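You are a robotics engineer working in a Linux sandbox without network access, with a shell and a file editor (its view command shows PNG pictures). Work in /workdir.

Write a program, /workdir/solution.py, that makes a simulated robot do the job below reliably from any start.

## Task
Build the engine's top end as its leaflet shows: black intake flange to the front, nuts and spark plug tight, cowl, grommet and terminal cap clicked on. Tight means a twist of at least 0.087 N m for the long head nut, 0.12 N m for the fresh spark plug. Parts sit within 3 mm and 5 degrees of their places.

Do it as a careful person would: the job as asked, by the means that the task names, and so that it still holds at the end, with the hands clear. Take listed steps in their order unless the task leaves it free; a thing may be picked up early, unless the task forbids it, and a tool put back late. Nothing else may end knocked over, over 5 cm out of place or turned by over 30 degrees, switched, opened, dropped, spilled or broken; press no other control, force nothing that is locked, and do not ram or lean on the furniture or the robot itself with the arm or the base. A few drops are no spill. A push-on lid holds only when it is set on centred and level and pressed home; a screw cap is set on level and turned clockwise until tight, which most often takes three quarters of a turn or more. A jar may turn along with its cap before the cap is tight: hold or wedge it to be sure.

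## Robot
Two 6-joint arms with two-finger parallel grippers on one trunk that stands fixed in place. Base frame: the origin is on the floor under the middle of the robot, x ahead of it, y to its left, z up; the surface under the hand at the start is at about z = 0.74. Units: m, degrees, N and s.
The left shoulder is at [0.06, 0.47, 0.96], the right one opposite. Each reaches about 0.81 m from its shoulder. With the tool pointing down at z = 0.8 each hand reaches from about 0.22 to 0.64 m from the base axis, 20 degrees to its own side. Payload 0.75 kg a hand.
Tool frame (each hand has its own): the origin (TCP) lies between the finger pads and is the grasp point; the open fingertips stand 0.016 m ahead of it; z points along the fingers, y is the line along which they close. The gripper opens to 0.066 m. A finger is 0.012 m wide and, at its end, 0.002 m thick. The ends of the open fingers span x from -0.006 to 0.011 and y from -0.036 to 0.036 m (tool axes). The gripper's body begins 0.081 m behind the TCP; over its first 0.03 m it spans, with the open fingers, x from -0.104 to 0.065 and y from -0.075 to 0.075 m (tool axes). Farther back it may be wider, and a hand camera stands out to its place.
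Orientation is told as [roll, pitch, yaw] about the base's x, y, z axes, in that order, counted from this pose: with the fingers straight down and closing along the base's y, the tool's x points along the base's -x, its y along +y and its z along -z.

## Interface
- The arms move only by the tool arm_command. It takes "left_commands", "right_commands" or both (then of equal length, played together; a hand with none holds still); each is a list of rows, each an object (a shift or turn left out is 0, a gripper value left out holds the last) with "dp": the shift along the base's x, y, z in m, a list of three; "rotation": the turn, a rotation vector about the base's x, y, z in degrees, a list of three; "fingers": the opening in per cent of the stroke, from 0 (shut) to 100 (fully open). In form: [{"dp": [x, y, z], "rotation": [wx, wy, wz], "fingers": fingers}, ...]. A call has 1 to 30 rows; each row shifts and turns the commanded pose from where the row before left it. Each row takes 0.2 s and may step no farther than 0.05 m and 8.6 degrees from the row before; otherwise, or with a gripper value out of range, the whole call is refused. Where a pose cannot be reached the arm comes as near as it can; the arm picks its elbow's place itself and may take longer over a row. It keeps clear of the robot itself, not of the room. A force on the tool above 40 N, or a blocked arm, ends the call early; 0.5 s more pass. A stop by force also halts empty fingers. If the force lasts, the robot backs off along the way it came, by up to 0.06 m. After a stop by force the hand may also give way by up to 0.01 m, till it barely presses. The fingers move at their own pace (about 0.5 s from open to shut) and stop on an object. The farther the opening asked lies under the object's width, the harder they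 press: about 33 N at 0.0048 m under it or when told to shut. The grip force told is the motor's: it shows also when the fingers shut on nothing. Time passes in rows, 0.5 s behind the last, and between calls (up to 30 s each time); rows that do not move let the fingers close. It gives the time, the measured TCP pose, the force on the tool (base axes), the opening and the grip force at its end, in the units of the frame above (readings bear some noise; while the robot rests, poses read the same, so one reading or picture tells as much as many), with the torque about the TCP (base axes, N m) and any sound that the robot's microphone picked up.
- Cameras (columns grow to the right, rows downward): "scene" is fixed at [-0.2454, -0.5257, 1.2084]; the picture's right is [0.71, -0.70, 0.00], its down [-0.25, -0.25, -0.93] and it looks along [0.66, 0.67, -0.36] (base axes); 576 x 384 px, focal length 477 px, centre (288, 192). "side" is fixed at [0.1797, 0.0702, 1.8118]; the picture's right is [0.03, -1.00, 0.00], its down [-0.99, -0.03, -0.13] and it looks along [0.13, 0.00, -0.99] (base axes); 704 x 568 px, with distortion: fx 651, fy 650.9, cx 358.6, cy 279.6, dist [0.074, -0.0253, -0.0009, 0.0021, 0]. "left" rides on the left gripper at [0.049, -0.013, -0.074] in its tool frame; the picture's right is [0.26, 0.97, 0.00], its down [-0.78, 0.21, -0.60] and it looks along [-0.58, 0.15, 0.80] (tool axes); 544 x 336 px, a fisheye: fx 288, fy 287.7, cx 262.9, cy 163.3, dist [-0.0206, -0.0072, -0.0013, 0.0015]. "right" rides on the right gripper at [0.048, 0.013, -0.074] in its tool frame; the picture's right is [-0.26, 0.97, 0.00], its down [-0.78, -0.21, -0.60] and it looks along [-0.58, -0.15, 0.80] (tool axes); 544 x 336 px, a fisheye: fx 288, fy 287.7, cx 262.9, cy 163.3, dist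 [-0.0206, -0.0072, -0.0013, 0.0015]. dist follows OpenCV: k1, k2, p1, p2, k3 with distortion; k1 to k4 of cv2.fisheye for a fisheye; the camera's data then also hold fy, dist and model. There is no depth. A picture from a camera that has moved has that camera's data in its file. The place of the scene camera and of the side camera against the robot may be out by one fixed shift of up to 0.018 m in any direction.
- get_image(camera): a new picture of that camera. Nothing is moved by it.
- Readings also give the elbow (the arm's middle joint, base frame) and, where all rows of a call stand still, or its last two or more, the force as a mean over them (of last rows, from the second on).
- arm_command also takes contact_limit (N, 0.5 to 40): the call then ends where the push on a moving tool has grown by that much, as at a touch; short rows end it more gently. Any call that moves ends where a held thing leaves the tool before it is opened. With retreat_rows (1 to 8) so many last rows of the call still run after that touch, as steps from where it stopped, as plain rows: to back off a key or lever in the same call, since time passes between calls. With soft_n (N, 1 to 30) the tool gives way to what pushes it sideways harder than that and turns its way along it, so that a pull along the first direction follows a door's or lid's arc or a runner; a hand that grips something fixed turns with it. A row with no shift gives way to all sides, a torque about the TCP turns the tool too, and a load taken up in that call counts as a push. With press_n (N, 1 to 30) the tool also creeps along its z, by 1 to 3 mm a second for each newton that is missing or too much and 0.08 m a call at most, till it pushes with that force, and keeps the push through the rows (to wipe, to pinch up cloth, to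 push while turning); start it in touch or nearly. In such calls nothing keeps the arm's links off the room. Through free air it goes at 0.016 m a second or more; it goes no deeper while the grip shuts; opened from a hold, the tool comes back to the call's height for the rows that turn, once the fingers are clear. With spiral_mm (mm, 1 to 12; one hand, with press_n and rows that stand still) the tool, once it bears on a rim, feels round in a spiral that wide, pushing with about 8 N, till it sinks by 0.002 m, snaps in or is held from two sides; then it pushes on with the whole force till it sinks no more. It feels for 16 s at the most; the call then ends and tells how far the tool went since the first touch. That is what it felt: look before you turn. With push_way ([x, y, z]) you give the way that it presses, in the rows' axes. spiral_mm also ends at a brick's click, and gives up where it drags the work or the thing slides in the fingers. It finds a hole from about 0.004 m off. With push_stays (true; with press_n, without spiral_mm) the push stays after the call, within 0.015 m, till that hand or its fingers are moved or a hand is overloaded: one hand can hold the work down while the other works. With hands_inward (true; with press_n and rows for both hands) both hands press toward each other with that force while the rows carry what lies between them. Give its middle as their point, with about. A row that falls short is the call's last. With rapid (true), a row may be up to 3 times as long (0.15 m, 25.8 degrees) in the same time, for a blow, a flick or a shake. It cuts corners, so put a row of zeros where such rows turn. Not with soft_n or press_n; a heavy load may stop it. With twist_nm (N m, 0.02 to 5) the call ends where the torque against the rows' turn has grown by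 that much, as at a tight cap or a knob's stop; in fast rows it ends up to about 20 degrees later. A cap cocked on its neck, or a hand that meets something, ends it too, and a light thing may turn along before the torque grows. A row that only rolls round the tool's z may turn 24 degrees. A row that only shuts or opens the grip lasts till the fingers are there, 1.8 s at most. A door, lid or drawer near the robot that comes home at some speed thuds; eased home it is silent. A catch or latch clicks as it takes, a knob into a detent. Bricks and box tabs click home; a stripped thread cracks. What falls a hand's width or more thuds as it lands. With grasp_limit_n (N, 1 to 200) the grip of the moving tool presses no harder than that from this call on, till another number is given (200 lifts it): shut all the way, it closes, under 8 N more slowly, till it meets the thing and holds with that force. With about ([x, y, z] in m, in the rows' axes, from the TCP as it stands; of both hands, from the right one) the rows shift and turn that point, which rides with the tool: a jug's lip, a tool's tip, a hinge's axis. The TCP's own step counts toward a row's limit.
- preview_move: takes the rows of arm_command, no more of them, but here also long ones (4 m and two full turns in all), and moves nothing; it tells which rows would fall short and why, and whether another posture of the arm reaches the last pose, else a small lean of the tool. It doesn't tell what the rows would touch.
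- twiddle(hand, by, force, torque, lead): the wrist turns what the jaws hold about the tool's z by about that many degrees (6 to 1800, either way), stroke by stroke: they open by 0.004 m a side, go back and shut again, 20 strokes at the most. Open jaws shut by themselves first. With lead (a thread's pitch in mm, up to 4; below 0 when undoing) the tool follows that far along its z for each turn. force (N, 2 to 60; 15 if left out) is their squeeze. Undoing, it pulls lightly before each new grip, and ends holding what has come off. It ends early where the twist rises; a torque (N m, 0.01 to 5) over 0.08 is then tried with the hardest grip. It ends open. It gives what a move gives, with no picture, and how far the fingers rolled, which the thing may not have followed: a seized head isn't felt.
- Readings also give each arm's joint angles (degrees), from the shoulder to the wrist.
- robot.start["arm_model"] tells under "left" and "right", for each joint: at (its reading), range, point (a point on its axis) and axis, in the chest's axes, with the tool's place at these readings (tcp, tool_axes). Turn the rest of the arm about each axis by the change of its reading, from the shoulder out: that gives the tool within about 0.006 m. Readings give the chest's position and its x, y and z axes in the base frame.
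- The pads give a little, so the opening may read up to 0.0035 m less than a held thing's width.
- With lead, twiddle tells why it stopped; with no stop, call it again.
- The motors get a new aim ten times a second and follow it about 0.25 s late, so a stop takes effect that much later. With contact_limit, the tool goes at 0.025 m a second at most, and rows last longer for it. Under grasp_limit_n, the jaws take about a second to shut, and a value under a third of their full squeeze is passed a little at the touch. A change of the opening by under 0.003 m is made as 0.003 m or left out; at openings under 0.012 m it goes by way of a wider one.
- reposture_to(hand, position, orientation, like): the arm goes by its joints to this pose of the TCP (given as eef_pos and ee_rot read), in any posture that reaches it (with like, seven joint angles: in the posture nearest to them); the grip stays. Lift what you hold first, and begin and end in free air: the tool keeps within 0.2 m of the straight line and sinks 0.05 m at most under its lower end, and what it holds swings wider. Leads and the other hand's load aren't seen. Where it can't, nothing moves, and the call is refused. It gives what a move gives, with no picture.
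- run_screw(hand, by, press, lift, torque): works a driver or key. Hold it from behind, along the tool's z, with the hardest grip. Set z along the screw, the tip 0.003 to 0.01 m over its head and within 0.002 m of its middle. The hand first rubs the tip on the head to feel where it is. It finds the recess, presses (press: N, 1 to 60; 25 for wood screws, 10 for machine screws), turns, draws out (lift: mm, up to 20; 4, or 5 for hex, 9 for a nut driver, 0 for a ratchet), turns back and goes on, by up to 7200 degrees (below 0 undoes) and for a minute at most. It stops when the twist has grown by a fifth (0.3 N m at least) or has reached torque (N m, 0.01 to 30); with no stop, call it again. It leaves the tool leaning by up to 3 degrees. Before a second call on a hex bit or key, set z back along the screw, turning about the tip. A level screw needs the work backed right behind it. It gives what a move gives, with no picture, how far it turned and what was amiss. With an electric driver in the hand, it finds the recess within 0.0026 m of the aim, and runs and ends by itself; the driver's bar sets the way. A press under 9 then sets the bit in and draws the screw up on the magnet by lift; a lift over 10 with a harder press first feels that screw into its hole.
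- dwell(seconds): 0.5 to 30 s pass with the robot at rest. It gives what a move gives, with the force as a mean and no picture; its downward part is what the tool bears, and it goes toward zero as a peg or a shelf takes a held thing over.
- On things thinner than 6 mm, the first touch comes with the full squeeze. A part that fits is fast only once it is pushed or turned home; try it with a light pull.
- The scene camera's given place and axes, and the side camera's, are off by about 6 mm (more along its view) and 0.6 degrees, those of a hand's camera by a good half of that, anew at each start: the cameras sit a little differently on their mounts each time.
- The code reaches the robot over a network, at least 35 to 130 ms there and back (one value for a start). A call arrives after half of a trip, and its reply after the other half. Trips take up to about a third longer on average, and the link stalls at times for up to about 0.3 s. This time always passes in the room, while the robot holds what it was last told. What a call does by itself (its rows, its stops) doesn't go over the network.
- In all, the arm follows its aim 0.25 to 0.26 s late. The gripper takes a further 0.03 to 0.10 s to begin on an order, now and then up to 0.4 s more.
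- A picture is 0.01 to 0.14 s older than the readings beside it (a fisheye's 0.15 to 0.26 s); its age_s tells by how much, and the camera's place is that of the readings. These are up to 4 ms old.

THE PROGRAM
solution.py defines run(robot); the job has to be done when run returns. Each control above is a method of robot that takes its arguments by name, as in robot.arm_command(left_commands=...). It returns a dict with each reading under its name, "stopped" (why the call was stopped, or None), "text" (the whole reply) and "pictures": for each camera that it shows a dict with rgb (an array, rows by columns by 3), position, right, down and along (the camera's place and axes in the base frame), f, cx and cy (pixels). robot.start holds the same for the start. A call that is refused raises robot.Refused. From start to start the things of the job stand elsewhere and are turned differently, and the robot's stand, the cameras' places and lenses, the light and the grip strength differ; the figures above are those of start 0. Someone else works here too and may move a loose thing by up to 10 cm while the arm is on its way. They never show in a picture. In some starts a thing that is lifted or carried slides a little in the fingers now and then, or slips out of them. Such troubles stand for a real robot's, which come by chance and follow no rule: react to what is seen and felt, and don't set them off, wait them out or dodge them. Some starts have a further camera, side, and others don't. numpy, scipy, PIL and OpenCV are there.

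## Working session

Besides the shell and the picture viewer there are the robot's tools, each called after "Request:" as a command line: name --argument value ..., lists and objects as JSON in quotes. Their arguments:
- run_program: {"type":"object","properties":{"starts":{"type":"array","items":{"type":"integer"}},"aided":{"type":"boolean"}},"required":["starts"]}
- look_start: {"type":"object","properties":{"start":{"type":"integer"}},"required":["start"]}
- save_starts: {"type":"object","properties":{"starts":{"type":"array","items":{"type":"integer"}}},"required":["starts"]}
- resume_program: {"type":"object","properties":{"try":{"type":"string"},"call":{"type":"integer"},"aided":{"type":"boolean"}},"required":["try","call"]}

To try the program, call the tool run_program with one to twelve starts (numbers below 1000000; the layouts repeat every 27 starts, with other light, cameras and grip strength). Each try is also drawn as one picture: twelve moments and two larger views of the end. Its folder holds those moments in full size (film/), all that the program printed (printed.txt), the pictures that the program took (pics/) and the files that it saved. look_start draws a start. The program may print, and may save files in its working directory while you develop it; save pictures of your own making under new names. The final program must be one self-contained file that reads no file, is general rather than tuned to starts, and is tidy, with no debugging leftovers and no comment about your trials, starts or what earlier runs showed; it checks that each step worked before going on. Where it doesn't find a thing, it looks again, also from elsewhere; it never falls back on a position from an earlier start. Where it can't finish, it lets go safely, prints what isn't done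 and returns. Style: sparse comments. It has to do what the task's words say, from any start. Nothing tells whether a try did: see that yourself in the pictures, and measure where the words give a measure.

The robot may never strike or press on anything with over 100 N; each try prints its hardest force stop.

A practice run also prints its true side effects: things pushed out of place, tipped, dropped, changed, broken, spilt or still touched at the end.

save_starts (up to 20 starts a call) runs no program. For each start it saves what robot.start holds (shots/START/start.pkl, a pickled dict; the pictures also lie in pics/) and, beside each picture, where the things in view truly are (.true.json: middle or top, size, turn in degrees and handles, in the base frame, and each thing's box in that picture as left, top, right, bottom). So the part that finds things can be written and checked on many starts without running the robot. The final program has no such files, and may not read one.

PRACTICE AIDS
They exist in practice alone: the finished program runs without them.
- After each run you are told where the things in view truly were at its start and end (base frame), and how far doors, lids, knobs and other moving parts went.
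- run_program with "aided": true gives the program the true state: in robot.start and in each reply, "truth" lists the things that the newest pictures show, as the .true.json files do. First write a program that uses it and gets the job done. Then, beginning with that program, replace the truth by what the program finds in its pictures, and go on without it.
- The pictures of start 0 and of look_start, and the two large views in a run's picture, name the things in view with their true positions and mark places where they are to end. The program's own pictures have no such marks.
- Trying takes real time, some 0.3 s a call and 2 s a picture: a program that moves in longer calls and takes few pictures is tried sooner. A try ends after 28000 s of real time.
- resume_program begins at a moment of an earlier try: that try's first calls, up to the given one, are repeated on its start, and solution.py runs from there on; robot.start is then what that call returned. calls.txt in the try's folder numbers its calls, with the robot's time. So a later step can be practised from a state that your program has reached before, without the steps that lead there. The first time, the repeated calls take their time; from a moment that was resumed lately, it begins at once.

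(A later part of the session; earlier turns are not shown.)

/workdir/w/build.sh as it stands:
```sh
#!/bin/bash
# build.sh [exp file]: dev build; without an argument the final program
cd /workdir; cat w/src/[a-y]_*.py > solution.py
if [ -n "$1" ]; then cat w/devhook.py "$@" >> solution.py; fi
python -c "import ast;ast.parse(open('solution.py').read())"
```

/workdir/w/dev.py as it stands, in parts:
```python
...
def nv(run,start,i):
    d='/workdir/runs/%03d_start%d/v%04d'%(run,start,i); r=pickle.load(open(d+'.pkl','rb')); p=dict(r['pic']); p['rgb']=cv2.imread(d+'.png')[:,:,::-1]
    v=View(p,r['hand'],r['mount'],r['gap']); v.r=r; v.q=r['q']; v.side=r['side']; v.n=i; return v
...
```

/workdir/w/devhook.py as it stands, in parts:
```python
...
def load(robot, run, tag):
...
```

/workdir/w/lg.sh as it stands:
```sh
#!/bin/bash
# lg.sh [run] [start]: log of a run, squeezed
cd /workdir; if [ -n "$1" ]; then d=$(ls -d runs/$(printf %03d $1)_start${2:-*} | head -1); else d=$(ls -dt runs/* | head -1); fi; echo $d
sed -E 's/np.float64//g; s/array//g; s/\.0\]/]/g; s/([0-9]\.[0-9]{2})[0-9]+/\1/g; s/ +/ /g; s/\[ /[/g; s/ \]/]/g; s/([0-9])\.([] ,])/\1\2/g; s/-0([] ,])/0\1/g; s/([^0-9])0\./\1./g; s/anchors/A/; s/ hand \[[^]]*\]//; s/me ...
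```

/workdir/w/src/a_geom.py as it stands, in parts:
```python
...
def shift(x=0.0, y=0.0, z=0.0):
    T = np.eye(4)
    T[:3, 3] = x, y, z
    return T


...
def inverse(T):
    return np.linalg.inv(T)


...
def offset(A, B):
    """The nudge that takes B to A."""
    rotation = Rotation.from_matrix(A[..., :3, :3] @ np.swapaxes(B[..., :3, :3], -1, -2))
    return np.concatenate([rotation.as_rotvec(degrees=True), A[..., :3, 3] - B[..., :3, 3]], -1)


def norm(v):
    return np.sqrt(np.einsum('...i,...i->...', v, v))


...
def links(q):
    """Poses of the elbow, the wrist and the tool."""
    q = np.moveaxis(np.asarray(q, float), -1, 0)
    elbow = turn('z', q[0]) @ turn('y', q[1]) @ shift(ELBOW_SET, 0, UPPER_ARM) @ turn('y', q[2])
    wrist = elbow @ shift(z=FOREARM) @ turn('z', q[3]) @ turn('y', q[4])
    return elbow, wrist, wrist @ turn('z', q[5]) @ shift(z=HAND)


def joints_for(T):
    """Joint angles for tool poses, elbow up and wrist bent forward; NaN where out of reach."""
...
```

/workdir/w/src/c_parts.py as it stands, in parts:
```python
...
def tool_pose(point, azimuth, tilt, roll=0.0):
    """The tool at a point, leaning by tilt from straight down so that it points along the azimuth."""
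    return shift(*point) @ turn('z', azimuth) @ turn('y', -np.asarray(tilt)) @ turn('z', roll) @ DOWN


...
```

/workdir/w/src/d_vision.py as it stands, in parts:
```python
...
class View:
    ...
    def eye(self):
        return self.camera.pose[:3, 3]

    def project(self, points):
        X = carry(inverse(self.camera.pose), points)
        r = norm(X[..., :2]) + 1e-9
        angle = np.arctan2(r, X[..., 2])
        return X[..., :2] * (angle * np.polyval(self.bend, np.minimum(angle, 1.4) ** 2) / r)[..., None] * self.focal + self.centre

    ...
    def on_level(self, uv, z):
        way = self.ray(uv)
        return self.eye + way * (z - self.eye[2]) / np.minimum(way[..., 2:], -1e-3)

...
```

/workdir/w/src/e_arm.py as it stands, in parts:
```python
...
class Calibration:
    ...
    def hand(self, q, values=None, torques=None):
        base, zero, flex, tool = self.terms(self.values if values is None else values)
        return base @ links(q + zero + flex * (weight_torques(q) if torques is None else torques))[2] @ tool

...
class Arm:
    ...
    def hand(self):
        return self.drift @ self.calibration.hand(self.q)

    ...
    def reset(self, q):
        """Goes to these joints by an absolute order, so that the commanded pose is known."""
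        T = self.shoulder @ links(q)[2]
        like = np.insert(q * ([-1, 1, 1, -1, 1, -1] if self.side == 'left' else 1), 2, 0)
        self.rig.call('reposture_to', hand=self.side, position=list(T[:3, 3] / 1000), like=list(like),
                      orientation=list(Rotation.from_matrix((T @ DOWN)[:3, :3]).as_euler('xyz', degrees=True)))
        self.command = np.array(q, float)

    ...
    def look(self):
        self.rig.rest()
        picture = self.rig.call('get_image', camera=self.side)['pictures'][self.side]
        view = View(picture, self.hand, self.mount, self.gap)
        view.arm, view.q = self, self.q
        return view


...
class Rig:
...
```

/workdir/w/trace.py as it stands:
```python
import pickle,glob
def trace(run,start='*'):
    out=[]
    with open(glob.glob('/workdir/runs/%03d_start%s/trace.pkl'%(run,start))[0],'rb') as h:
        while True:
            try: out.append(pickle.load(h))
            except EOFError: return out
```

```bash
cd /workdir; w/lg.sh 37 | awk -F'[][|]' '$2>=1990' | head -120; cat runs/037_start135/printed.txt | tail -5
```

```text
[1990|319] M .88/76 .76/82 A .38 .53 grip [-.9 -.9 -.3 -.5 0 .4] at [20.8 19.2 154.6] lean .2 gap 9.1 F [-2 -5 0] TRUE[20 20 162] err[.8 -.8 .6] tilt 0
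[1997|321] check nut .78 [.6 -1 6.6] lean .4 yaw 36 TRUE[20 20 162] err[.5 -1 .5] yaw -2 tilt 0
[1997|321] best tool left 7 yaw 315 tilt 12
[2002|322] approach [0 0 0 0 0 0]
[2081|322] strokes 38 10.7 10.4 10.1 9.4 9.4 9.5 9.4 9.4 9.4 9.4 9.4 9.4 9.4 9.4 9.4 9.4 9.4 9.4 9.4 9.4 9.4 9.4 9.4 9.4 9.4 9.4 9.4 9.4 9.4 9.4 9.4 9.4 9.4 9.4 9.5 10.7 9.4 10.7
[2091|324] check nut .71 [.4 -.2 1.2] lean 1.7 yaw -9 TRUE[20 20 156] err[.3 -.4 1.1] tilt 0
[2091|324] === deliver 9 nut t=2934 real 4099
[2091|324] plan nut right cost 8 direct 8 pick 7 way 21 w 10.0 tilt 18 
[2098|326] examine nut right [] TRUE[-133 -169 5] err[11.6 -15.8 3.1] yaw 26 tilt 90
[2098|326] TROUBLE the nut is no longer where it was
[2098|326] === deliver 9 nut t=2946 real 4107
[2098|326] plan nut right cost 8 direct 8 pick 7 way 21 w 10.0 tilt 18 
[2105|328] examine nut right [((.77), ([-.21, .01, .23]), 0)] TRUE[-176 -95 8] err[-.1 0 .2] yaw 1 tilt 0
[2105|328] plan nut right cost 8 direct 8 pick 7 way 21 w 10.0 tilt 18 
[2108|329] last look .86/142 [0 0 0 -.2 .3 .1] TRUE[-176 -95 8] err[-.1 -.2 .6] yaw -1 tilt 0
[2113|329] at grasp [1.9 4.4 1.8] pinch .0 F [-2 -3 1]
[2117|329] at grasp [4.5 1.8 3.5] pinch .0 F [-2 -2 1]
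[2124|329] at grasp [-2.3 -.5 .5] pinch .0 F [0 0 1]
[2131|329] at grasp [-.7 -.8 .8] pinch .0 F [1 0 2]
[2132|329] gap 9.1 for 10.0 force 33.2
[2133|329] watch [240 30 -97 0] 45
[2135|329] STOP arm_command None ['right hand out of reach, approached as far as the arm can: row 15 (row 15: the arm is stretched; short by .00 m and 2.0 degrees)']
[2135|329] TROUBLE the right arm was stopped on its way
[2143|329] set down [-.3 .2 .1 -.8 -2.6 .3] F [-2 -3 4]
[2146|329] === deliver 9 nut t=3011 real 4153
[2146|329] plan nut right cost 8 direct 8 pick 7 way 21 w 10.0 tilt 18 
[2154|331] examine nut right [((.8), ([.29, .03, -.03]), 0)] TRUE[-65 -100 8] err[-.2 .5 0] tilt 0
[2154|331] plan nut right cost 8 direct 8 pick 7 way 21 w 10.0 tilt 18 
[2157|332] last look .83/142 [0 0 0 -.1 .1 0] TRUE[-65 -100 8] err[-.2 .4 .1] yaw -1 tilt 0
[2163|332] at grasp [.3 -.7 -.2] pinch .0 F [-2 -4 2]
[2164|332] gap 9.1 for 10.0 force 33.4
[2165|332] watch [240 30 -82 0] 48
[2170|334] M .88/74 .62/120 A .53 .59 grip [0 .4 -.2 -.7 -.1 .9] at [-8.9 -11.9 161.6] lean 2.3 gap 9.1 F [3 1 9] TRUE[-9 -12 169] err[.4 0 .6] tilt 2
[2179|334] hover [.3 -.2 -.2 1.3 1.2 4.2]
[2184|336] M .86/72 .52/58 A .58 .59 grip [.2 -1.5 -.3 .1 .1 -1.2] at [-22.6 -17.4 158.4] lean 1.7 gap 9.1 F [-3 -5 2] TRUE[-23 -17 165] err[.2 -.3 1.4] tilt 2
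[2194|336] hover [0 .2 -.7 -2.6 .7 2.9]
[2199|338] M .92/72 .54/57 A .54 .57 grip [-1.9 -.4 -.4 .1 .4 0] at [-19.8 -20.7 155.6] lean .6 gap 9.2 F [-4 -7 3] TRUE[-20 -20 162] err[.3 -.8 1.6] yaw 1 tilt 0
[2209|338] hover [-.3 .2 .1 .3 -1.3 -.2]
[2214|340] M .93/72 .53/55 A .57 .59 grip [1.6 .2 .2 -.1 -.3 -.4] at [-19.3 -15.9 158.4] lean 3.1 gap 9.1 F [-3 -5 6] TRUE[-20 -15 165] err[.5 -.6 1.4] yaw 1 tilt 4
[2224|340] hover [-.4 .2 .1 -.1 -.2 -.3]
[2229|342] M .90/72 .57/54 A .57 .60 grip [-1.1 -.6 .3 .3 .2 -.1] at [-19.8 -20.7 155.6] lean .1 gap 9.2 F [-1 -3 1] TRUE[-20 -20 162] err[.2 -.7 1.6] tilt 0
[2239|342] hover [-.1 -.1 -.1 .5 -2.5 3.4]
[2244|344] M .88/76 .56/75 A .61 .61 grip [-2.1 -.8 -.1 -1 .4 3.6] at [-19.7 -20.6 155.5] lean .3 gap 9.2 F [-8 -15 14] TRUE[-20 -20 162] err[.3 -.6 1.5] tilt 0
[2246|344] STOP arm_command stopped in row 1 (right hand): the held thing left the tool; the commanded pose is now the Md one []
[2246|344] TROUBLE the nut slipped from the fingers
[2248|344] === deliver 9 nut t=3133 real 4273
[2248|344] plan nut right cost 23 direct 23 pick 22 way 23 w 10.0 tilt 30 
[2256|346] examine nut right [((.85), ([0 , .26, .17]), 1)] TRUE[-13 -100 8] err[.3 .2 0] yaw 2 tilt 0
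[2256|346] plan nut right cost 17 direct 17 pick 16 way 23 w 10.0 tilt 30 
[2259|347] last look .85/142 [0 0 0 0 .1 -.1] TRUE[-13 -100 8] err[.2 .1 .3] tilt 0
[2267|347] at grasp [-5.9 4.4 1.5] pinch .0 F [-2 -2 2]
[2273|347] at grasp [-.1 -.1 -.7] pinch .0 F [-3 -3 2]
[2274|347] gap 9.1 for 10.0 force 33.4
[2275|347] watch [200 30 -97 0] 44
[2280|349] M .84/79 .62/120 A .56 .48 grip [.1 1.2 -.6 1.4 -.2 -.4] at [-16.3 -12.2 185.8] lean 3.1 gap 9.1 F [6 6 0] TRUE[-17 -11 193] err[.3 -1 .8] yaw 1 tilt 3
[2284|351] M .61/80 .56/132 A .55 .52 grip [-.7 -.2 .1 0 .1 -.1] at [-13.4 -23.9 170.7] lean 1.2 gap 9.1 F [4 4 1] TRUE[-14 -23 178] err[.7 -.9 .7] yaw 1 tilt 1
[2284|351] TROUBLE the nut sticks on its way down
[2293|351] set down [0 -.1 -.4 -1 -2.8 -.2] F [0 -1 2]
[2296|351] === deliver 9 nut t=3201 real 4326
[2296|351] plan nut right cost 9 direct 9 pick 8 way 22 w 10.0 tilt 24 
[2304|353] examine nut right [((.8), ([.45, -.43, .15]), 0)] TRUE[94 -92 8] err[.8 0 .1] yaw 1 tilt 0
[2304|353] plan nut right cost 9 direct 9 pick 8 way 22 w 10.0 tilt 24 
[2307|354] last look .84/142 [0 0 0 0 .1 .1] TRUE[94 -92 8] err[.9 -.1 .1] yaw -1 tilt 0
[2314|354] at grasp [-1.7 1.4 -.2] pinch .0 F [-4 -2 1]
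[2321|354] at grasp [-7.6 1.8 -4.2] pinch .0 F [-4 -4 2]
[2328|354] at grasp [-4.6 -3.2 -5.5] pinch .0 F [-4 -4 2]
[2335|354] at grasp [-5.1 -3.9 -5.4] pinch .0 F [-7 -5 6]
[2336|354] gap .0 for 10.0 force 24.3
[2338|354] TROUBLE the fingers missed the nut
[2338|354] === deliver 9 nut t=3249 real 4355
[2338|354] plan nut right cost 9 direct 9 pick 8 way 22 w 10.0 tilt 24 
[2343|355] STOP arm_command None ['right hand out of reach, approached as far as the arm can: row 11 (row 11: the arm is stretched; short by .01 m and 6.0 degrees)']
[2343|355] TROUBLE the right arm was stopped on its way
[2343|355] === deliver 9 nut t=3257 real 4361
[2343|355] plan nut right cost 9 direct 9 pick 8 way 22 w 10.0 tilt 24 
[2350|357] examine nut right [((.5), ([6.64, 9.07, -3.28]), 91)] TRUE[100 -82 5] err[1.5 -1 -.1] yaw -30 tilt 90
[2350|357] plan nut right cost 131 direct 131 pick 101 way 30 w 10.0 tilt 72 
[2353|358] last look .81/142 [0 0 0 .1 -.1 .1] TRUE[100 -82 5] err[.1 -.3 .4] yaw 27 tilt 90
[2361|358] at grasp [2.3 .4 4.8] pinch .0 F [-12 -12 14]
[2367|358] at grasp [1.1 1.1 4.8] pinch .0 F [-16 -13 22]
[2370|358] at grasp [.1 .4 4.4] pinch .0 F [-11 -8 14]
[2372|358] at grasp [1.6 1.5 5] pinch .0 F [-9 -6 12]
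[2373|358] gap 9.0 for 10.0 force 33.1
[2374|358] watch [240 30 -7 0] 61
[2376|358] STOP arm_command None ['right hand out of reach, approached as far as the arm can: row 28 (row 28: the arm is stretched; short by .00 m and 2.0 degrees)']
[2376|358] TROUBLE the right arm was stopped on its way
[2379|358] STOP arm_command stopped in row 4 (right hand): the force on the tool passed its limit at 65 N (the readings are from after the stop); the commanded pose is now the Md one []
[2379|358] TROUBLE the right arm was stopped on its way
[2380|358] STOP arm_command stopped in row 11 (right hand): the force on the tool passed its limit at 49 N (the readings are from after the stop); the commanded pose is now the Md one []
[2380|358] TROUBLE the right arm was stopped on its way
[2381|358] STOP arm_command stopped in row 14 (right hand): the force on the tool passed its limit at 53 N (the readings are from after the stop); the commanded pose is now the Md one []
[2381|358] TROUBLE the right arm was stopped on its way
[2382|358] STOP arm_command stopped in row 14 (right hand): the force on the tool passed its limit at 55 N (the readings are from after the stop); the commanded pose is now the Md one []
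[2382|358] TROUBLE the right arm was stopped on its way
[2383|358] STOP arm_command stopped in row 14 (right hand): the force on the tool passed its limit at 58 N (the readings are from after the stop); the commanded pose is now the Md one []
[2383|358] TROUBLE the right arm was stopped on its way
[2384|358] STOP arm_command stopped in row 14 (right hand): the force on the tool passed its limit at 61 N (the readings are from after the stop); the commanded pose is now the Md one []
[2384|358] TROUBLE the right arm was stopped on its way
[2385|358] STOP arm_command stopped in row 14 (right hand): the force on the tool passed its limit at 59 N (the readings are from after the stop); the commanded pose is now the Md one []
[2385|358] TROUBLE the right arm was stopped on its way
[2385|358] STOPPED the nut could not be fitted
[2386|358] STOP arm_command stopped in row 14 (right hand): the force on the tool passed its limit at 58 N (the readings are from after the stop); the commanded pose is now the Md one []
[2387|358] STOP arm_command stopped in row 14 (right hand): the force on the tool passed its limit at 53 N (the readings are from after the stop); the commanded pose is now the Md one []
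Trying again: the right arm was stopped on its way.
Stopped: the nut could not be fitted
While standing clear: the right arm was stopped on its way.
While standing clear: the right arm was stopped on its way.
done 9 t=3369 real 4456
```

```bash
cd /workdir; cat > w/r1.py <<'E'
exec(open('w/dev.py').read()); exec(open('w/trace.py').read())
T=trace(42,135)
print(len(T))
k=2
for mode in ('repo','rows'):
  for name in ('j5','j0','j4'):
    seg=T[k+2:k+52]; k+=52; j=int(name[1]); jj=[0,1,3,4,5,6][j]
    print(mode,name)
    print(' joints',' '.join('%.1f'%e['joints'][jj] for e in seg))
    print(' q     ',' '.join('%.2f'%e['q'][j] for e in seg))
    J=np.array([e['joints'] for e in seg]); print(' others range',J.max(0)-J.min(0))
E
python w/r1.py
```

```text
315
repo j5
 joints 3.8 3.8 3.8 3.8 3.8 3.5 3.5 3.5 3.5 3.5 3.5 3.5 3.9 4.5 4.5 4.5 4.5 4.5 4.5 4.5 4.0 4.0 4.0 4.0 4.0 4.0 4.7 5.0 5.0 5.0 5.0 5.0 5.0 5.0 5.0 5.0 5.0 5.3 5.4 5.4 5.4 5.4 5.4 5.4 5.4 6.6 6.6 6.6 6.6 6.6
 q      3.83 3.83 3.83 3.83 3.83 3.59 3.59 3.59 3.59 3.59 3.59 3.59 4.20 4.67 4.67 4.67 4.67 4.67 4.67 4.67 3.98 3.98 3.98 3.98 3.98 3.98 4.91 5.06 5.06 5.06 5.06 5.06 5.06 5.06 5.06 5.06 5.06 5.31 5.32 5.32 5.32 5.32 5.32 5.32 5.32 6.45 6.74 6.74 6.74 6.74
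 others range [0.1 0.  0.  0.  1.  0.2 3.1]
repo j0
 joints 42.0 42.0 42.0 42.0 42.0 42.1 42.1 42.3 42.3 42.3 42.3 42.3 42.3 42.3 42.3 42.5 42.5 42.5 42.5 42.5 42.5 42.5 42.5 42.5 42.5 42.5 42.5 42.5 42.5 42.5 42.5 42.5 42.6 42.6 42.6 42.6 42.6 42.6 42.6 42.6 42.6 42.6 42.6 42.6 42.6 42.6 42.6 42.9 42.9 42.9
 q      41.92 41.92 41.92 41.92 41.97 42.07 42.05 42.26 42.26 42.26 42.26 42.26 42.26 42.26 42.26 42.49 42.49 42.49 42.49 42.53 42.53 42.53 42.53 42.53 42.53 42.53 42.53 42.53 42.53 42.53 42.53 42.53 42.61 42.61 42.61 42.61 42.61 42.66 42.66 42.58 42.58 42.58 42.58 42.58 42.58 42.58 42.58 42.85 42.85 42.85
 others range [0.9 0.1 0.  0.  1.1 0.2 1.6]
repo j4
 joints 27.6 27.7 27.7 27.7 27.7 27.7 27.7 27.7 27.7 27.7 28.2 28.3 28.3 28.3 28.3 28.3 28.3 28.3 28.3 28.3 28.3 28.7 28.8 28.8 28.8 28.8 28.8 28.8 28.8 28.8 28.8 28.8 29.6 29.6 29.6 29.6 29.6 29.6 29.6 29.6 29.6 29.6 29.6 29.6 29.6 29.6 29.6 29.9 29.9 30.3
 q      27.51 27.51 27.51 27.51 27.65 27.65 27.65 27.65 27.65 27.65 28.16 28.16 28.16 28.16 28.16 28.16 28.16 28.16 28.16 28.16 28.16 28.51 28.73 28.73 28.73 28.73 28.73 28.73 28.82 28.82 28.82 28.82 29.65 29.65 29.65 29.65 29.65 29.65 29.65 29.65 29.65 29.65 29.65 29.65 29.65 29.65 29.65 29.85 29.85 30.16
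 others range [0.1 0.  0.  0.1 0.8 2.7 0.8]
rows j5
 joints 3.4 3.4 3.4 3.4 3.5 3.7 3.7 3.7 4.6 4.7 4.7 4.7 4.7 4.7 4.7 4.7 4.7 4.7 5.0 5.1 5.1 5.1 5.1 5.1 5.1 5.4 5.4 5.4 5.4 5.4 5.4 5.4 6.1 5.7 5.7 5.5 5.5 5.6 5.6 5.6 5.7 6.2 6.4 6.4 6.4 6.4 6.4 6.4 6.4 6.9
 q      3.48 3.48 3.48 3.69 3.69 3.79 3.79 3.79 4.80 4.77 4.77 4.77 4.77 4.77 4.77 4.77 4.89 4.87 5.12 5.34 5.34 5.34 5.34 5.34 5.34 5.63 5.63 5.63 5.63 5.63 5.63 5.60 6.17 5.97 5.95 5.78 5.70 5.60 5.60 5.60 5.56 6.51 6.43 6.43 6.46 6.46 6.46 6.46 6.46 6.93
 others range [0.2 0.1 0.  0.  0.9 0.4 3.5]
rows j0
 joints 41.8 41.8 41.8 41.8 41.8 42.0 42.0 42.1 42.1 42.1 42.1 42.1 42.1 42.1 42.1 42.1 42.1 42.1 42.1 42.1 42.1 42.1 42.4 42.4 42.4 42.4 42.4 42.4 42.4 42.4 42.4 42.4 42.4 42.4 42.4 42.4 42.6 42.6 42.6 42.7 42.7 42.7 43.0 43.0 43.0 43.0 43.0 43.0 43.2 43.2
 q      41.89 41.89 41.89 41.89 41.89 42.01 42.01 42.10 42.07 42.07 42.09 42.09 42.09 42.09 42.09 42.09 42.11 42.11 42.11 42.11 42.11 42.11 42.42 42.42 42.43 42.43 42.48 42.48 42.48 42.48 42.47 42.47 42.47 42.47 42.47 42.45 42.56 42.55 42.55 42.77 42.77 42.77 43.03 43.03 43.03 43.03 43.03 43.03 43.23 43.20
 others range [1.4 0.  0.  0.  0.7 0.3 0.8]
rows j4
 joints 27.5 27.5 27.5 27.5 27.5 27.7 27.7 27.7 27.7 27.7 28.1 28.1 28.1 28.1 28.1 28.3 28.5 28.5 28.5 28.5 28.5 28.5 28.5 28.5 28.5 28.5 28.8 28.8 28.8 28.8 28.8 28.9 28.9 28.9 28.9 28.9 28.9 28.9 28.9 29.5 29.5 29.5 29.5 29.5 29.5 29.5 29.5 29.8 29.8 29.8
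 q      27.39 27.39 27.39 27.39 27.39 27.70 27.70 27.70 27.70 27.70 28.00 28.00 28.00 28.00 28.00 28.36 28.44 28.39 28.39 28.39 28.39 28.39 28.39 28.39 28.39 28.39 28.74 28.74 28.74 28.74 28.74 28.85 28.86 28.86 28.89 28.89 28.89 28.88 28.88 29.49 29.49 29.49 29.49 29.49 29.49 29.49 29.49 29.76 29.76 29.76
 others range [0.5 0.2 0.  0.  1.8 2.3 2.3]
```

```bash
cd /workdir; cat > w/y6.py <<'E'


def run(robot):
    rig = Rig(robot); out = {}
    for arm in rig.arms: arm.reset(arm.parked)
    arm = rig.right; I = np.eye(6)
    q0 = joints_for(inverse(arm.shoulder) @ tool_pose((330, -130, 920), 40, 25))
    for name, d in (('j5', .06 * I[5]), ('j0', .025 * I[0]), ('j4', .06 * I[4])):
        arm.reset(q0 - 40 * d); arm.reset(q0 - 10 * d); L = []
        for i in range(32):
            arm.reset(q0 + i * d); q = arm.q; v = arm.look()
            L.append((arm.command.copy(), q, arm.q))
        out[name] = np.array(L)
    arm.reset(arm.parked); pickle.dump(out, open('out.pkl', 'wb'))
E
w/build.sh w/y6.py
```

```text
(no output)
```

Request:
run_program --starts '[135]' --aided true

```text
start 135: the program ran to its end; ended at 194 s after 297 calls; force stops 0; side effects: none; picture: runs/043_start135/film.png
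truly, at the start (base frame, m): base gasket middle [0.305, 0.3, 0.756], turned -90.0 degrees; cylinder barrel middle [0.309, 0.404, 0.764], turned -166.0 degrees; copper head gasket middle [0.304, 0.21, 0.756], turned -88.0 degrees; cylinder head middle [0.531, 0.213, 0.754], turned 114.0 degrees; head washer middle [0.281, -0.141, 0.747], turned -85.0 degrees; head washer middle [0.285, -0.173, 0.756], turned -90.0 degrees; head washer middle [0.284, -0.205, 0.747], turned -88.0 degrees; head washer middle [0.285, -0.251, 0.751], turned -88.0 degrees; long head nut middle [0.427, -0.07, 0.748], turned -81.0 degrees; long head nut middle [0.264, -0.065, 0.748], turned -127.0 degrees; long head nut middle [0.351, -0.142, 0.748], turned -102.0 degrees; long head nut middle [0.319, -0.155, 0.748], turned -92.0 degrees; fresh spark plug middle [0.415, -0.12, 0.767], turned -90.0 degrees; red cowl middle [0.45, -0.223, 0.761], turned 48.0 degrees; cowl grommet middle [0.507, -0.106, 0.747], turned -97.0 degrees; terminal cap middle [0.56, -0.138, 0.756], turned -68.0 degrees
truly, at the end (base frame, m): base gasket middle [0.305, 0.3, 0.756], turned -90.0 degrees; cylinder barrel middle [0.309, 0.404, 0.764], turned -166.0 degrees; copper head gasket middle [0.304, 0.21, 0.756], turned -88.0 degrees; cylinder head middle [0.531, 0.213, 0.754], turned 114.0 degrees; head washer middle [0.281, -0.141, 0.747], turned -85.0 degrees; head washer middle [0.285, -0.173, 0.756], turned -90.0 degrees; head washer middle [0.284, -0.205, 0.747], turned -88.0 degrees; head washer middle [0.285, -0.251, 0.751], turned -88.0 degrees; long head nut middle [0.427, -0.07, 0.748], turned -81.0 degrees; long head nut middle [0.264, -0.065, 0.748], turned -127.0 degrees; long head nut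 middle [0.351, -0.142, 0.748], turned -102.0 degrees; long head nut middle [0.319, -0.155, 0.748], turned -92.0 degrees; fresh spark plug middle [0.415, -0.12, 0.767], turned -90.0 degrees; red cowl middle [0.45, -0.223, 0.761], turned 48.0 degrees; cowl grommet middle [0.507, -0.106, 0.747], turned -97.0 degrees; terminal cap middle [0.56, -0.138, 0.756], turned -68.0 degrees
```

```bash
cd /workdir; cat > w/r2.py <<'E'
exec(open('w/dev.py').read())
out=pickle.load(open('runs/043_start135/out.pkl','rb'))
sh=shift(60,-470,220)
for s,name in enumerate(('j5','j0','j4')):
    V=[nv(43,135,32*s+i) for i in range(32)]; L=out[name]; mount=V[0].r['mount']
    g=[cv2.cvtColor(v.rgb,cv2.COLOR_RGB2GRAY) for v in V]
    v=V[0]; v.hand.local=sh@links(L[0,1])[2]
    m=cv2.erode(v.clear.astype(np.uint8),np.ones((41,41),np.uint8))
    p=cv2.goodFeaturesToTrack(g[0],200,.02,8,mask=m); P=v.on_level(p[:,0],10); ok=norm(P-v.eye)<450; p=p[ok]; P=P[ok]
    print(name,len(p))
    rows=[]
    for i in range(32):
        p1,st_,_=cv2.calcOpticalFlowPyrLK(g[0],g[i],p,None,winSize=(15,15))
        def f(d):
            v.hand.local=sh@links(L[0,1]+d)[2]; return np.r_[((v.project(P)-p1[:,0])*st_).ravel()/.1,d/1.]
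        r=least_squares(f,np.zeros(6),loss='soft_l1',diff_step=None)
        print(i,'cmd %.2f'%(L[i,0]-L[0,0])[int(name[1])],'read',L[i,2]-L[0,2],'seen',r.x,'%.2f'%(np.median(abs(r.fun))*.1))
E
python w/r2.py
```

```text
j5 54
0 cmd 0.00 read [0. 0. 0. 0. 0. 0.] seen [ 0.  0. -0. -0.  0.  0.] 0.00
1 cmd 0.06 read [0. 0. 0. 0. 0. 0.] seen [ 0.37 -0.08  0.27 -0.83 -0.22  1.01] 0.33
2 cmd 0.12 read [ 0.01 -0.01  0.01 -0.01 -0.    0.02] seen [-0.17  0.06 -0.18  0.39  0.16 -0.46] 0.20
3 cmd 0.18 read [ 0.01 -0.01  0.01 -0.01 -0.    0.02] seen [ 0.06 -0.01  0.04 -0.12 -0.02  0.17] 0.07
4 cmd 0.24 read [ 0.01 -0.01  0.01 -0.01 -0.    0.02] seen [ 0.37 -0.09  0.3  -0.87 -0.25  1.04] 0.33
5 cmd 0.30 read [ 0.01 -0.01  0.01 -0.01 -0.    0.02] seen [ 0.01 -0.03  0.06 -0.04 -0.06  0.04] 0.04
6 cmd 0.36 read [-0.04  0.01  0.14  0.2  -0.2   0.18] seen [-0.   -0.03  0.27  0.   -0.42  0.37] 0.09
7 cmd 0.42 read [-0.04  0.01  0.14  0.2  -0.2   0.18] seen [ 0.08 -0.05  0.33 -0.18 -0.48  0.6 ] 0.16
8 cmd 0.48 read [-0.04  0.01  0.14  0.2  -0.2   0.18] seen [ 0.12 -0.07  0.37 -0.28 -0.5   0.71] 0.19
9 cmd 0.54 read [-0.04  0.01  0.14  0.2  -0.2   0.18] seen [ 0.04 -0.04  0.29 -0.09 -0.43  0.49] 0.14
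10 cmd 0.60 read [-0.04  0.01  0.14  0.2  -0.2   0.18] seen [-0.05 -0.01  0.23  0.11 -0.39  0.25] 0.08
11 cmd 0.66 read [-0.02  0.02  0.19  0.1  -0.03  0.56] seen [ 0.18 -0.02  0.34 -0.36 -0.21  1.14] 0.26
12 cmd 0.72 read [-0.02  0.02  0.19  0.1  -0.03  0.56] seen [ 0.12 -0.    0.25 -0.19 -0.12  0.94] 0.17
13 cmd 0.78 read [-0.02  0.02  0.19  0.1  -0.03  0.56] seen [ 0.19 -0.03  0.35 -0.39 -0.22  1.16] 0.24
14 cmd 0.84 read [-0.02  0.02  0.19  0.1  -0.03  0.56] seen [ 0.03  0.06  0.13  0.02 -0.02  0.71] 0.08
15 cmd 0.90 read [-0.02  0.02  0.19  0.1  -0.03  0.56] seen [-0.02  0.1   0.06  0.14  0.03  0.59] 0.13
16 cmd 0.96 read [-0.02  0.02  0.19  0.1  -0.03  0.56] seen [-0.01  0.07  0.13  0.09 -0.06  0.62] 0.12
17 cmd 1.02 read [-0.02  0.02  0.19  0.1  -0.03  0.56] seen [ 0.03  0.05  0.2  -0.02 -0.12  0.73] 0.09
18 cmd 1.08 read [-0.02  0.02  0.19  0.1  -0.03  0.56] seen [ 0.01  0.06  0.15  0.04 -0.06  0.67] 0.09
19 cmd 1.14 read [ 0.02  0.08  0.13  0.51 -0.01  0.63] seen [ 0.1  -0.01  0.35  0.21 -0.3   0.94] 0.18
20 cmd 1.20 read [ 0.02  0.08  0.13  0.51 -0.01  0.63] seen [ 0.06 -0.01  0.35  0.28 -0.31  0.86] 0.12
21 cmd 1.26 read [ 0.02  0.08  0.13  0.51 -0.01  0.63] seen [ 0.01  0.02  0.29  0.4  -0.27  0.7 ] 0.12
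22 cmd 1.32 read [ 0.02  0.08  0.13  0.51 -0.01  0.63] seen [ 0.32 -0.07  0.55 -0.28 -0.46  1.55] 0.38
23 cmd 1.38 read [ 0.02  0.08  0.13  0.51 -0.01  0.63] seen [ 0.01  0.01  0.32  0.38 -0.29  0.72] 0.13
24 cmd 1.44 read [ 0.02  0.08  0.13  0.51 -0.01  0.63] seen [ 0.07 -0.    0.33  0.28 -0.27  0.85] 0.14
25 cmd 1.50 read [-0.02  0.1   0.11  0.43 -0.32  1.21] seen [-0.23  0.11  0.09  0.84 -0.43  0.63] 0.19
26 cmd 1.56 read [-0.03  0.08  0.13  0.43 -0.33  1.2 ] seen [ 0.06 -0.05  0.44  0.17 -0.72  1.39] 0.27
27 cmd 1.62 read [-0.03  0.08  0.13  0.43 -0.33  1.2 ] seen [-0.   -0.01  0.38  0.28 -0.7   1.24] 0.22
28 cmd 1.68 read [-0.03  0.08  0.13  0.43 -0.33  1.2 ] seen [-0.11  0.05  0.28  0.53 -0.62  0.95] 0.13
29 cmd 1.74 read [-0.02  0.05  0.26 -0.06 -0.53  2.06] seen [-0.    0.06  0.24 -0.22 -0.56  2.22] 0.16
30 cmd 1.80 read [-0.02  0.05  0.26 -0.06 -0.53  2.06] seen [ 0.01  0.01  0.36 -0.3  -0.69  2.28] 0.17
31 cmd 1.86 read [-0.02  0.05  0.26 -0.06 -0.53  2.06] seen [ 0.13 -0.07  0.58 -0.61 -0.9   2.63] 0.29
j0 46
0 cmd 0.00 read [0. 0. 0. 0. 0. 0.] seen [ 0.  0. -0. -0.  0.  0.] 0.00
1 cmd 0.02 read [0. 0. 0. 0. 0. 0.] seen [ 0.   -0.01  0.01 -0.01 -0.01  0.  ] 0.04
2 cmd 0.05 read [0. 0. 0. 0. 0. 0.] seen [ 0.11 -0.03  0.1  -0.26 -0.09  0.31] 0.10
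3 cmd 0.08 read [ 0.04  0.02 -0.06  0.4   0.05 -0.57] seen [-0.18  0.03 -0.22  0.89  0.27 -1.1 ] 0.27
4 cmd 0.10 read [ 0.04  0.02 -0.06  0.4   0.05 -0.57] seen [-0.06 -0.   -0.05  0.58  0.07 -0.78] 0.13
5 cmd 0.12 read [ 0.04  0.02 -0.06  0.4   0.05 -0.57] seen [ 0.32 -0.08  0.33 -0.36 -0.33  0.32] 0.27
6 cmd 0.15 read [ 0.04  0.02 -0.06  0.4   0.05 -0.57] seen [ 0.19 -0.12  0.37 -0.11 -0.4  -0.01] 0.19
7 cmd 0.17 read [ 0.04  0.02 -0.06  0.4   0.05 -0.57] seen [ 0.07 -0.09  0.22  0.2  -0.22 -0.37] 0.07
8 cmd 0.20 read [ 0.09  0.03 -0.08  0.21  0.1  -0.36] seen [ 0.09 -0.1   0.27  0.14 -0.27 -0.3 ] 0.10
9 cmd 0.23 read [ 0.22 -0.03  0.01  0.28  0.06 -0.3 ] seen [ 0.34 -0.11  0.41 -0.15 -0.47  0.15] 0.21
10 cmd 0.25 read [ 0.22 -0.03  0.01  0.28  0.06 -0.3 ] seen [ 0.07  0.02 -0.03  0.58  0.02 -0.63] 0.18
11 cmd 0.27 read [ 0.22 -0.03  0.01  0.28  0.06 -0.3 ] seen [ 0.19 -0.03  0.1   0.27 -0.11 -0.28] 0.10
12 cmd 0.30 read [ 0.22 -0.03  0.01  0.28  0.06 -0.3 ] seen [ 0.22 -0.08  0.31  0.13 -0.38 -0.18] 0.13
13 cmd 0.33 read [ 0.22 -0.03  0.01  0.28  0.06 -0.3 ] seen [ 0.17 -0.02  0.1   0.32 -0.12 -0.34] 0.09
14 cmd 0.35 read [ 0.23 -0.03  0.01  0.24  0.07 -0.45] seen [ 0.25 -0.08  0.24  0.12 -0.26 -0.3 ] 0.15
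15 cmd 0.38 read [ 0.23 -0.03  0.01  0.24  0.07 -0.45] seen [ 0.24 -0.08  0.27  0.12 -0.31 -0.3 ] 0.09
16 cmd 0.40 read [ 0.43 -0.06  0.08  0.11 -0.05 -0.24] seen [ 0.44 -0.04  0.2   0.04 -0.23 -0.17] 0.10
17 cmd 0.42 read [ 0.41 -0.02  0.    0.19  0.09 -0.32] seen [ 0.5  -0.09  0.33 -0.12 -0.35 -0.  ] 0.18
18 cmd 0.45 read [ 0.41 -0.02  0.    0.19  0.09 -0.32] seen [ 0.44 -0.07  0.27  0.01 -0.29 -0.17] 0.13
19 cmd 0.48 read [ 0.41 -0.02  0.    0.19  0.09 -0.32] seen [ 0.45 -0.04  0.19  0.03 -0.2  -0.16] 0.11
20 cmd 0.50 read [ 0.41 -0.02  0.    0.19  0.09 -0.32] seen [ 0.51 -0.12  0.4  -0.17 -0.42  0.02] 0.23
21 cmd 0.52 read [ 0.55 -0.03  0.14 -0.09  0.01  0.04] seen [ 0.53 -0.03  0.36 -0.09 -0.32  0.02] 0.14
22 cmd 0.55 read [ 0.55 -0.03  0.14 -0.09  0.01  0.04] seen [ 0.55 -0.12  0.57 -0.19 -0.54  0.07] 0.25
23 cmd 0.58 read [ 0.55 -0.03  0.14 -0.09  0.01  0.04] seen [ 0.59 -0.12  0.55 -0.25 -0.5   0.16] 0.26
24 cmd 0.60 read [ 0.58 -0.03  0.14 -0.11  0.02  0.08] seen [ 0.57  0.02  0.17 -0.03 -0.07  0.01] 0.14
25 cmd 0.62 read [ 0.58 -0.03  0.14 -0.11  0.02  0.08] seen [ 0.6  -0.05  0.39 -0.17 -0.32  0.12] 0.20
26 cmd 0.65 read [ 0.58 -0.03  0.14 -0.11  0.02  0.08] seen [ 0.54  0.05  0.09  0.07  0.02 -0.1 ] 0.13
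27 cmd 0.67 read [ 0.73  0.04  0.07  0.02 -0.01  0.03] seen [ 0.81 -0.15  0.71 -0.44 -0.71  0.46] 0.27
28 cmd 0.70 read [ 0.73  0.04  0.07  0.02 -0.01  0.03] seen [ 0.79 -0.11  0.62 -0.39 -0.62  0.44] 0.20
29 cmd 0.73 read [ 0.73  0.04  0.07  0.02 -0.01  0.03] seen [ 0.72 -0.07  0.52 -0.2  -0.53  0.22] 0.15
30 cmd 0.75 read [ 0.75  0.04  0.07  0.   -0.    0.06] seen [ 0.73  0.04  0.2  -0.06 -0.16  0.15] 0.12
31 cmd 0.77 read [ 0.75  0.04  0.07  0.   -0.    0.06] seen [ 0.76  0.02  0.26 -0.14 -0.22  0.24] 0.11
j4 63
0 cmd 0.00 read [0. 0. 0. 0. 0. 0.] seen [ 0.  0. -0. -0.  0.  0.] 0.00
1 cmd 0.06 read [0. 0. 0. 0. 0. 0.] seen [-0.06  0.07 -0.19  0.18  0.21 -0.17] 0.16
2 cmd 0.12 read [-0.01  0.04 -0.08  0.08  0.14 -0.08] seen [-0.13  0.1  -0.29  0.36  0.3  -0.37] 0.24
3 cmd 0.18 read [-0.01  0.04 -0.08  0.08  0.14 -0.08] seen [-0.11  0.11 -0.24  0.28  0.21 -0.27] 0.20
4 cmd 0.24 read [-0.06  0.01 -0.01 -0.21  0.26 -0.25] seen [-0.11  0.17 -0.61  0.11  1.03 -0.39] 0.34
5 cmd 0.30 read [-0.06  0.01 -0.01 -0.21  0.26 -0.25] seen [-0.02  0.14 -0.47 -0.13  0.89 -0.15] 0.25
6 cmd 0.36 read [-0.06  0.02 -0.02 -0.27  0.28 -0.11] seen [-0.13  0.14 -0.44 -0.02  0.79 -0.24] 0.24
7 cmd 0.42 read [-0.06  0.02 -0.02 -0.27  0.28 -0.11] seen [-0.19  0.17 -0.61  0.2   1.   -0.44] 0.42
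8 cmd 0.48 read [-0.04  0.   -0.07  0.16  0.46 -0.45] seen [ 0.07  0.03 -0.1  -0.04  0.51 -0.14] 0.10
9 cmd 0.54 read [-0.12  0.   -0.06  0.22  0.44 -0.56] seen [ 0.08  0.02 -0.03 -0.23  0.43  0.03] 0.17
10 cmd 0.60 read [-0.12  0.   -0.06  0.22  0.44 -0.56] seen [-0.16  0.19 -0.55  0.44  0.99 -0.67] 0.25
11 cmd 0.66 read [-0.12  0.   -0.06  0.22  0.44 -0.56] seen [-0.02  0.07 -0.17  0.03  0.57 -0.26] 0.12
12 cmd 0.72 read [-0.06  0.   -0.04  0.02  0.47 -0.35] seen [-0.13  0.2  -0.65  0.46  1.2  -0.62] 0.36
13 cmd 0.78 read [-0.11  0.05 -0.05  0.12  1.16 -0.2 ] seen [-0.05  0.08 -0.28  0.15  1.46 -0.1 ] 0.12
14 cmd 0.84 read [-0.11  0.05 -0.05  0.12  1.16 -0.2 ] seen [-0.07  0.09 -0.29  0.19  1.45 -0.15] 0.15
15 cmd 0.90 read [-0.11  0.05 -0.05  0.12  1.16 -0.2 ] seen [-0.19  0.16 -0.55  0.51  1.75 -0.48] 0.24
16 cmd 0.96 read [-0.14  0.05 -0.06  0.2   1.14 -0.39] seen [-0.05  0.02 -0.07  0.03  1.19 -0.07] 0.13
17 cmd 1.02 read [-0.14  0.05 -0.06  0.2   1.14 -0.39] seen [-0.07  0.07 -0.22  0.12  1.38 -0.13] 0.11
18 cmd 1.08 read [-0.14  0.05 -0.06  0.2   1.14 -0.39] seen [-0.09  0.08 -0.22  0.16  1.35 -0.16] 0.14
19 cmd 1.14 read [-0.14  0.05 -0.06  0.2   1.14 -0.39] seen [-0.29  0.24 -0.72  0.72  1.91 -0.74] 0.36
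20 cmd 1.20 read [-0.1   0.02  0.01 -0.05  1.05 -0.14] seen [-0.13  0.09 -0.23  0.16  1.35 -0.26] 0.19
21 cmd 1.26 read [-0.1   0.02  0.01 -0.05  1.05 -0.14] seen [-0.16  0.13 -0.36  0.25  1.5  -0.35] 0.24
22 cmd 1.32 read [-0.1   0.02  0.01 -0.05  1.05 -0.14] seen [-0.21  0.16 -0.46  0.41  1.62 -0.5 ] 0.29
23 cmd 1.38 read [-0.12 -0.    0.07  0.09  1.84 -0.46] seen [-0.1   0.12 -0.33  0.33  2.27 -0.48] 0.25
24 cmd 1.44 read [-0.12 -0.    0.07  0.09  1.84 -0.46] seen [ 0.05  0.06 -0.17  0.    2.14 -0.12] 0.17
25 cmd 1.50 read [-0.12 -0.    0.07  0.09  1.84 -0.46] seen [-0.01  0.07 -0.2   0.12  2.15 -0.24] 0.21
26 cmd 1.56 read [-0.12 -0.    0.07  0.09  1.84 -0.46] seen [-0.04  0.11 -0.3   0.23  2.26 -0.35] 0.23
27 cmd 1.62 read [-0.12 -0.    0.07  0.09  1.84 -0.46] seen [-0.1   0.17 -0.46  0.37  2.42 -0.5 ] 0.24
28 cmd 1.68 read [-0.12 -0.    0.07  0.09  1.84 -0.46] seen [-0.1   0.21 -0.62  0.44  2.63 -0.54] 0.34
29 cmd 1.74 read [-0.12 -0.    0.07  0.09  1.84 -0.46] seen [-0.23  0.31 -0.81  0.73  2.78 -0.82] 0.46
30 cmd 1.80 read [-0.14 -0.01  0.08  0.16  1.82 -0.62] seen [-0.16  0.24 -0.63  0.54  2.6  -0.7 ] 0.30
31 cmd 1.86 read [-0.14 -0.01  0.08  0.16  1.82 -0.62] seen [ 0.23 -0.08  0.26 -0.51  1.68  0.42] 0.33
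```

```bash
cd /workdir; cat > w/r2.py <<'E'
exec(open('w/dev.py').read())
out=pickle.load(open('runs/043_start135/out.pkl','rb'))
sh=shift(60,-470,220)
for s,name in enumerate(('j5','j0','j4')):
    V=[nv(43,135,32*s+i) for i in range(32)]; L=out[name]; mount=V[0].r['mount']
    g=[cv2.cvtColor(v.rgb,cv2.COLOR_RGB2GRAY) for v in V]
    v=V[0]; v.hand.local=sh@links(L[0,1])[2]
    m=cv2.erode(v.clear.astype(np.uint8),np.ones((41,41),np.uint8))
    p=cv2.goodFeaturesToTrack(g[0],200,.02,8,mask=m); P=v.on_level(p[:,0],10); ok=norm(P-v.eye)<450; p=p[ok]; P=P[ok]
    print(name,len(p), set(w.r['pic']['f'] for w in V))
    E=[]
    for i in range(32):
        p1,st_,_=cv2.calcOpticalFlowPyrLK(g[0],g[i],p,None,winSize=(15,15))
        def f(d):
            v.hand.local=sh@links(L[0,1]+d[:6])[2]; return np.r_[(((v.project(P)-v.centre)*(1+d[6]/100)+v.centre-p1[:,0])*st_).ravel()/.1,d/1.]
        r=least_squares(f,np.zeros(7),loss='soft_l1',diff_step=None)
        e=offset(links(L[0,1]+r.x[:6])[2],links(L[i,2])[2]); E.append(np.r_[e,offset(links(L[i,2])[2],links(L[i,0]-L[0,0]+L[0,2])[2]),r.x[6]])
        if s==0: print(i,'cmd %.2f'%(L[i,0]-L[0,0])[int(name[1])],'read',L[i,2]-L[0,2],'seen',r.x,'%.2f'%(np.median(abs(r.fun))*.1))
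    print('sd seen-read, read-cmd, zoom',np.std(E,0))
E
python w/r2.py
```

```text
j5 54 {288.0}
0 cmd 0.00 read [0. 0. 0. 0. 0. 0.] seen [ 0. -0.  0. -0.  0.  0.  0.] 0.00
1 cmd 0.06 read [0. 0. 0. 0. 0. 0.] seen [ 0.2   0.49 -0.14 -0.81 -0.4   0.88 -0.91] 0.33
2 cmd 0.12 read [ 0.01 -0.01  0.01 -0.01 -0.    0.02] seen [-0.09 -0.26  0.05  0.4   0.27 -0.41  0.51] 0.19
3 cmd 0.18 read [ 0.01 -0.01  0.01 -0.01 -0.    0.02] seen [ 0.04  0.1  -0.05 -0.15 -0.06  0.19 -0.19] 0.07
4 cmd 0.24 read [ 0.01 -0.01  0.01 -0.01 -0.    0.02] seen [ 0.19  0.53 -0.17 -0.82 -0.42  0.88 -0.99] 0.33
5 cmd 0.30 read [ 0.01 -0.01  0.01 -0.01 -0.    0.02] seen [ 0.01  0.01  0.04 -0.06 -0.08  0.05 -0.06] 0.04
6 cmd 0.36 read [-0.04  0.01  0.14  0.2  -0.2   0.18] seen [-0.   -0.02  0.26  0.   -0.42  0.37 -0.01] 0.09
7 cmd 0.42 read [-0.04  0.01  0.14  0.2  -0.2   0.18] seen [ 0.05  0.13  0.21 -0.22 -0.53  0.63 -0.27] 0.16
8 cmd 0.48 read [-0.04  0.01  0.14  0.2  -0.2   0.18] seen [ 0.06  0.2   0.19 -0.3  -0.59  0.7  -0.4 ] 0.19
9 cmd 0.54 read [-0.04  0.01  0.14  0.2  -0.2   0.18] seen [ 0.02  0.11  0.2  -0.13 -0.48  0.52 -0.23] 0.14
10 cmd 0.60 read [-0.04  0.01  0.14  0.2  -0.2   0.18] seen [-0.04 -0.1   0.29  0.14 -0.36  0.23  0.14] 0.07
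11 cmd 0.66 read [-0.02  0.02  0.19  0.1  -0.03  0.56] seen [ 0.09  0.42  0.02 -0.39 -0.34  1.13 -0.67] 0.21
12 cmd 0.72 read [-0.02  0.02  0.19  0.1  -0.03  0.56] seen [ 0.08  0.21  0.11 -0.24 -0.19  0.98 -0.33] 0.16
13 cmd 0.78 read [-0.02  0.02  0.19  0.1  -0.03  0.56] seen [ 0.1   0.42  0.03 -0.43 -0.36  1.16 -0.69] 0.22
14 cmd 0.84 read [-0.02  0.02  0.19  0.1  -0.03  0.56] seen [ 0.03  0.01  0.17  0.04 -0.    0.69  0.09] 0.09
15 cmd 0.90 read [-0.02  0.02  0.19  0.1  -0.03  0.56] seen [-0.01  0.    0.12  0.17  0.06  0.57  0.14] 0.12
16 cmd 0.96 read [-0.02  0.02  0.19  0.1  -0.03  0.56] seen [ 0.01 -0.03  0.2   0.12 -0.02  0.6   0.17] 0.12
17 cmd 1.02 read [-0.02  0.02  0.19  0.1  -0.03  0.56] seen [ 0.03  0.07  0.18 -0.03 -0.13  0.74 -0.04] 0.09
18 cmd 1.08 read [-0.02  0.02  0.19  0.1  -0.03  0.56] seen [ 0.01  0.04  0.16  0.05 -0.05  0.67  0.04] 0.08
19 cmd 1.14 read [ 0.02  0.08  0.13  0.51 -0.01  0.63] seen [ 0.09  0.16  0.24  0.15 -0.34  1.01 -0.23] 0.18
20 cmd 1.20 read [ 0.02  0.08  0.13  0.51 -0.01  0.63] seen [ 0.06  0.08  0.3   0.24 -0.35  0.9  -0.12] 0.11
21 cmd 1.26 read [ 0.02  0.08  0.13  0.51 -0.01  0.63] seen [ 0.01 -0.06  0.35  0.44 -0.24  0.67  0.12] 0.11
22 cmd 1.32 read [ 0.02  0.08  0.13  0.51 -0.01  0.63] seen [ 0.22  0.49  0.12 -0.36 -0.59  1.58 -0.83] 0.36
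23 cmd 1.38 read [ 0.02  0.08  0.13  0.51 -0.01  0.63] seen [ 0.01 -0.03  0.34  0.4  -0.28  0.7   0.07] 0.13
24 cmd 1.44 read [ 0.02  0.08  0.13  0.51 -0.01  0.63] seen [ 0.06  0.13  0.24  0.22 -0.32  0.92 -0.2 ] 0.14
25 cmd 1.50 read [-0.02  0.1   0.11  0.43 -0.32  1.21] seen [-0.17 -0.3   0.37  0.94 -0.29  0.57  0.64] 0.16
26 cmd 1.56 read [-0.03  0.08  0.13  0.43 -0.33  1.2 ] seen [ 0.04  0.38  0.17 -0.03 -0.9   1.61 -0.63] 0.27
27 cmd 1.62 read [-0.03  0.08  0.13  0.43 -0.33  1.2 ] seen [-0.02  0.21  0.24  0.2  -0.78  1.32 -0.32] 0.21
28 cmd 1.68 read [-0.03  0.08  0.13  0.43 -0.33  1.2 ] seen [-0.1  -0.15  0.42  0.61 -0.56  0.88  0.31] 0.13
29 cmd 1.74 read [-0.02  0.05  0.26 -0.06 -0.53  2.06] seen [ 0.   -0.02  0.29 -0.19 -0.53  2.19  0.12] 0.15
30 cmd 1.80 read [-0.02  0.05  0.26 -0.06 -0.53  2.06] seen [ 0.01  0.06  0.33 -0.32 -0.7   2.3  -0.06] 0.16
31 cmd 1.86 read [-0.02  0.05  0.26 -0.06 -0.53  2.06] seen [ 0.07  0.36  0.28 -0.72 -1.02  2.71 -0.63] 0.30
sd seen-read, read-cmd, zoom [0.05 0.14 0.07 0.52 0.71 0.86 0.16 0.12 0.16 0.52 0.44 0.52 0.39]
j0 46 {288.0}
sd seen-read, read-cmd, zoom [0.04 0.14 0.04 0.46 0.58 0.93 0.05 0.05 0.1  0.27 0.36 0.31 0.33]
j4 63 {288.0}
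sd seen-read, read-cmd, zoom [0.05 0.18 0.06 0.37 0.49 0.91 0.19 0.15 0.12 0.42 0.77 0.44 0.29]
```

```bash
cd /workdir; cat > w/r3.py <<'E'
exec(open('w/dev.py').read())
V=[nv(43,135,i) for i in range(6)]
g=[cv2.cvtColor(v.rgb,cv2.COLOR_RGB2GRAY) for v in V]
p=cv2.goodFeaturesToTrack(g[0],400,.005,10)
ims=[]
for a,b in ((0,1),(2,4)):
    p1,s,_=cv2.calcOpticalFlowPyrLK(g[a],g[b],p,None,winSize=(15,15)); im=cv2.resize(V[a].rgb[:,:,::-1],None,fx=2,fy=2)
    for x,y in zip(p[:,0],p1[:,0]): cv2.arrowedLine(im,tuple((2*x).astype(int).tolist()),tuple((2*x+40*(y-x)).astype(int).tolist()),(0,0,255),1,cv2.LINE_AA)
    ims.append(im)
    A=np.c_[np.ones(len(p)),(p[:,0]-[272,168])/100]; d=(p1-p)[:,0]
    for k in (0,1):
        r=least_squares(lambda x:A@x-d[:,k],np.zeros(3),loss='soft_l1',f_scale=.05); print(r.x,np.median(abs(r.fun)))
cv2.imwrite('w/m.png',np.vstack(ims))
print({k:v for k,v in V[1].r['pic'].items()})
print([v.r['pic'].get('age_s') for v in V])
E
python w/r3.py
```

```text
[-0.03  0.06  0.01] 0.3644621312005858
[-0.07  0.12 -0.08] 0.43733249188194534
[-0.02  0.1  -0.02] 0.6720090910268599
[-0.08  0.18 -0.2 ] 0.7346057949187931
{'position': array([ 0.26, -0.17,  0.96]), 'right': array([-0.44,  0.89,  0.1 ]), 'down': array([0.48, 0.14, 0.86]), 'along': array([ 0.75,  0.43, -0.49]), 'f': 288.0, 'cx': 262.9, 'cy': 163.3, 'fy': 287.7, 'dist': array([-0.02, -0.01, -0.  ,  0.  ]), 'model': 'fisheye', 'age_s': 0.17}
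[0.176, 0.17, 0.164, 0.181, 0.178, 0.185]
```

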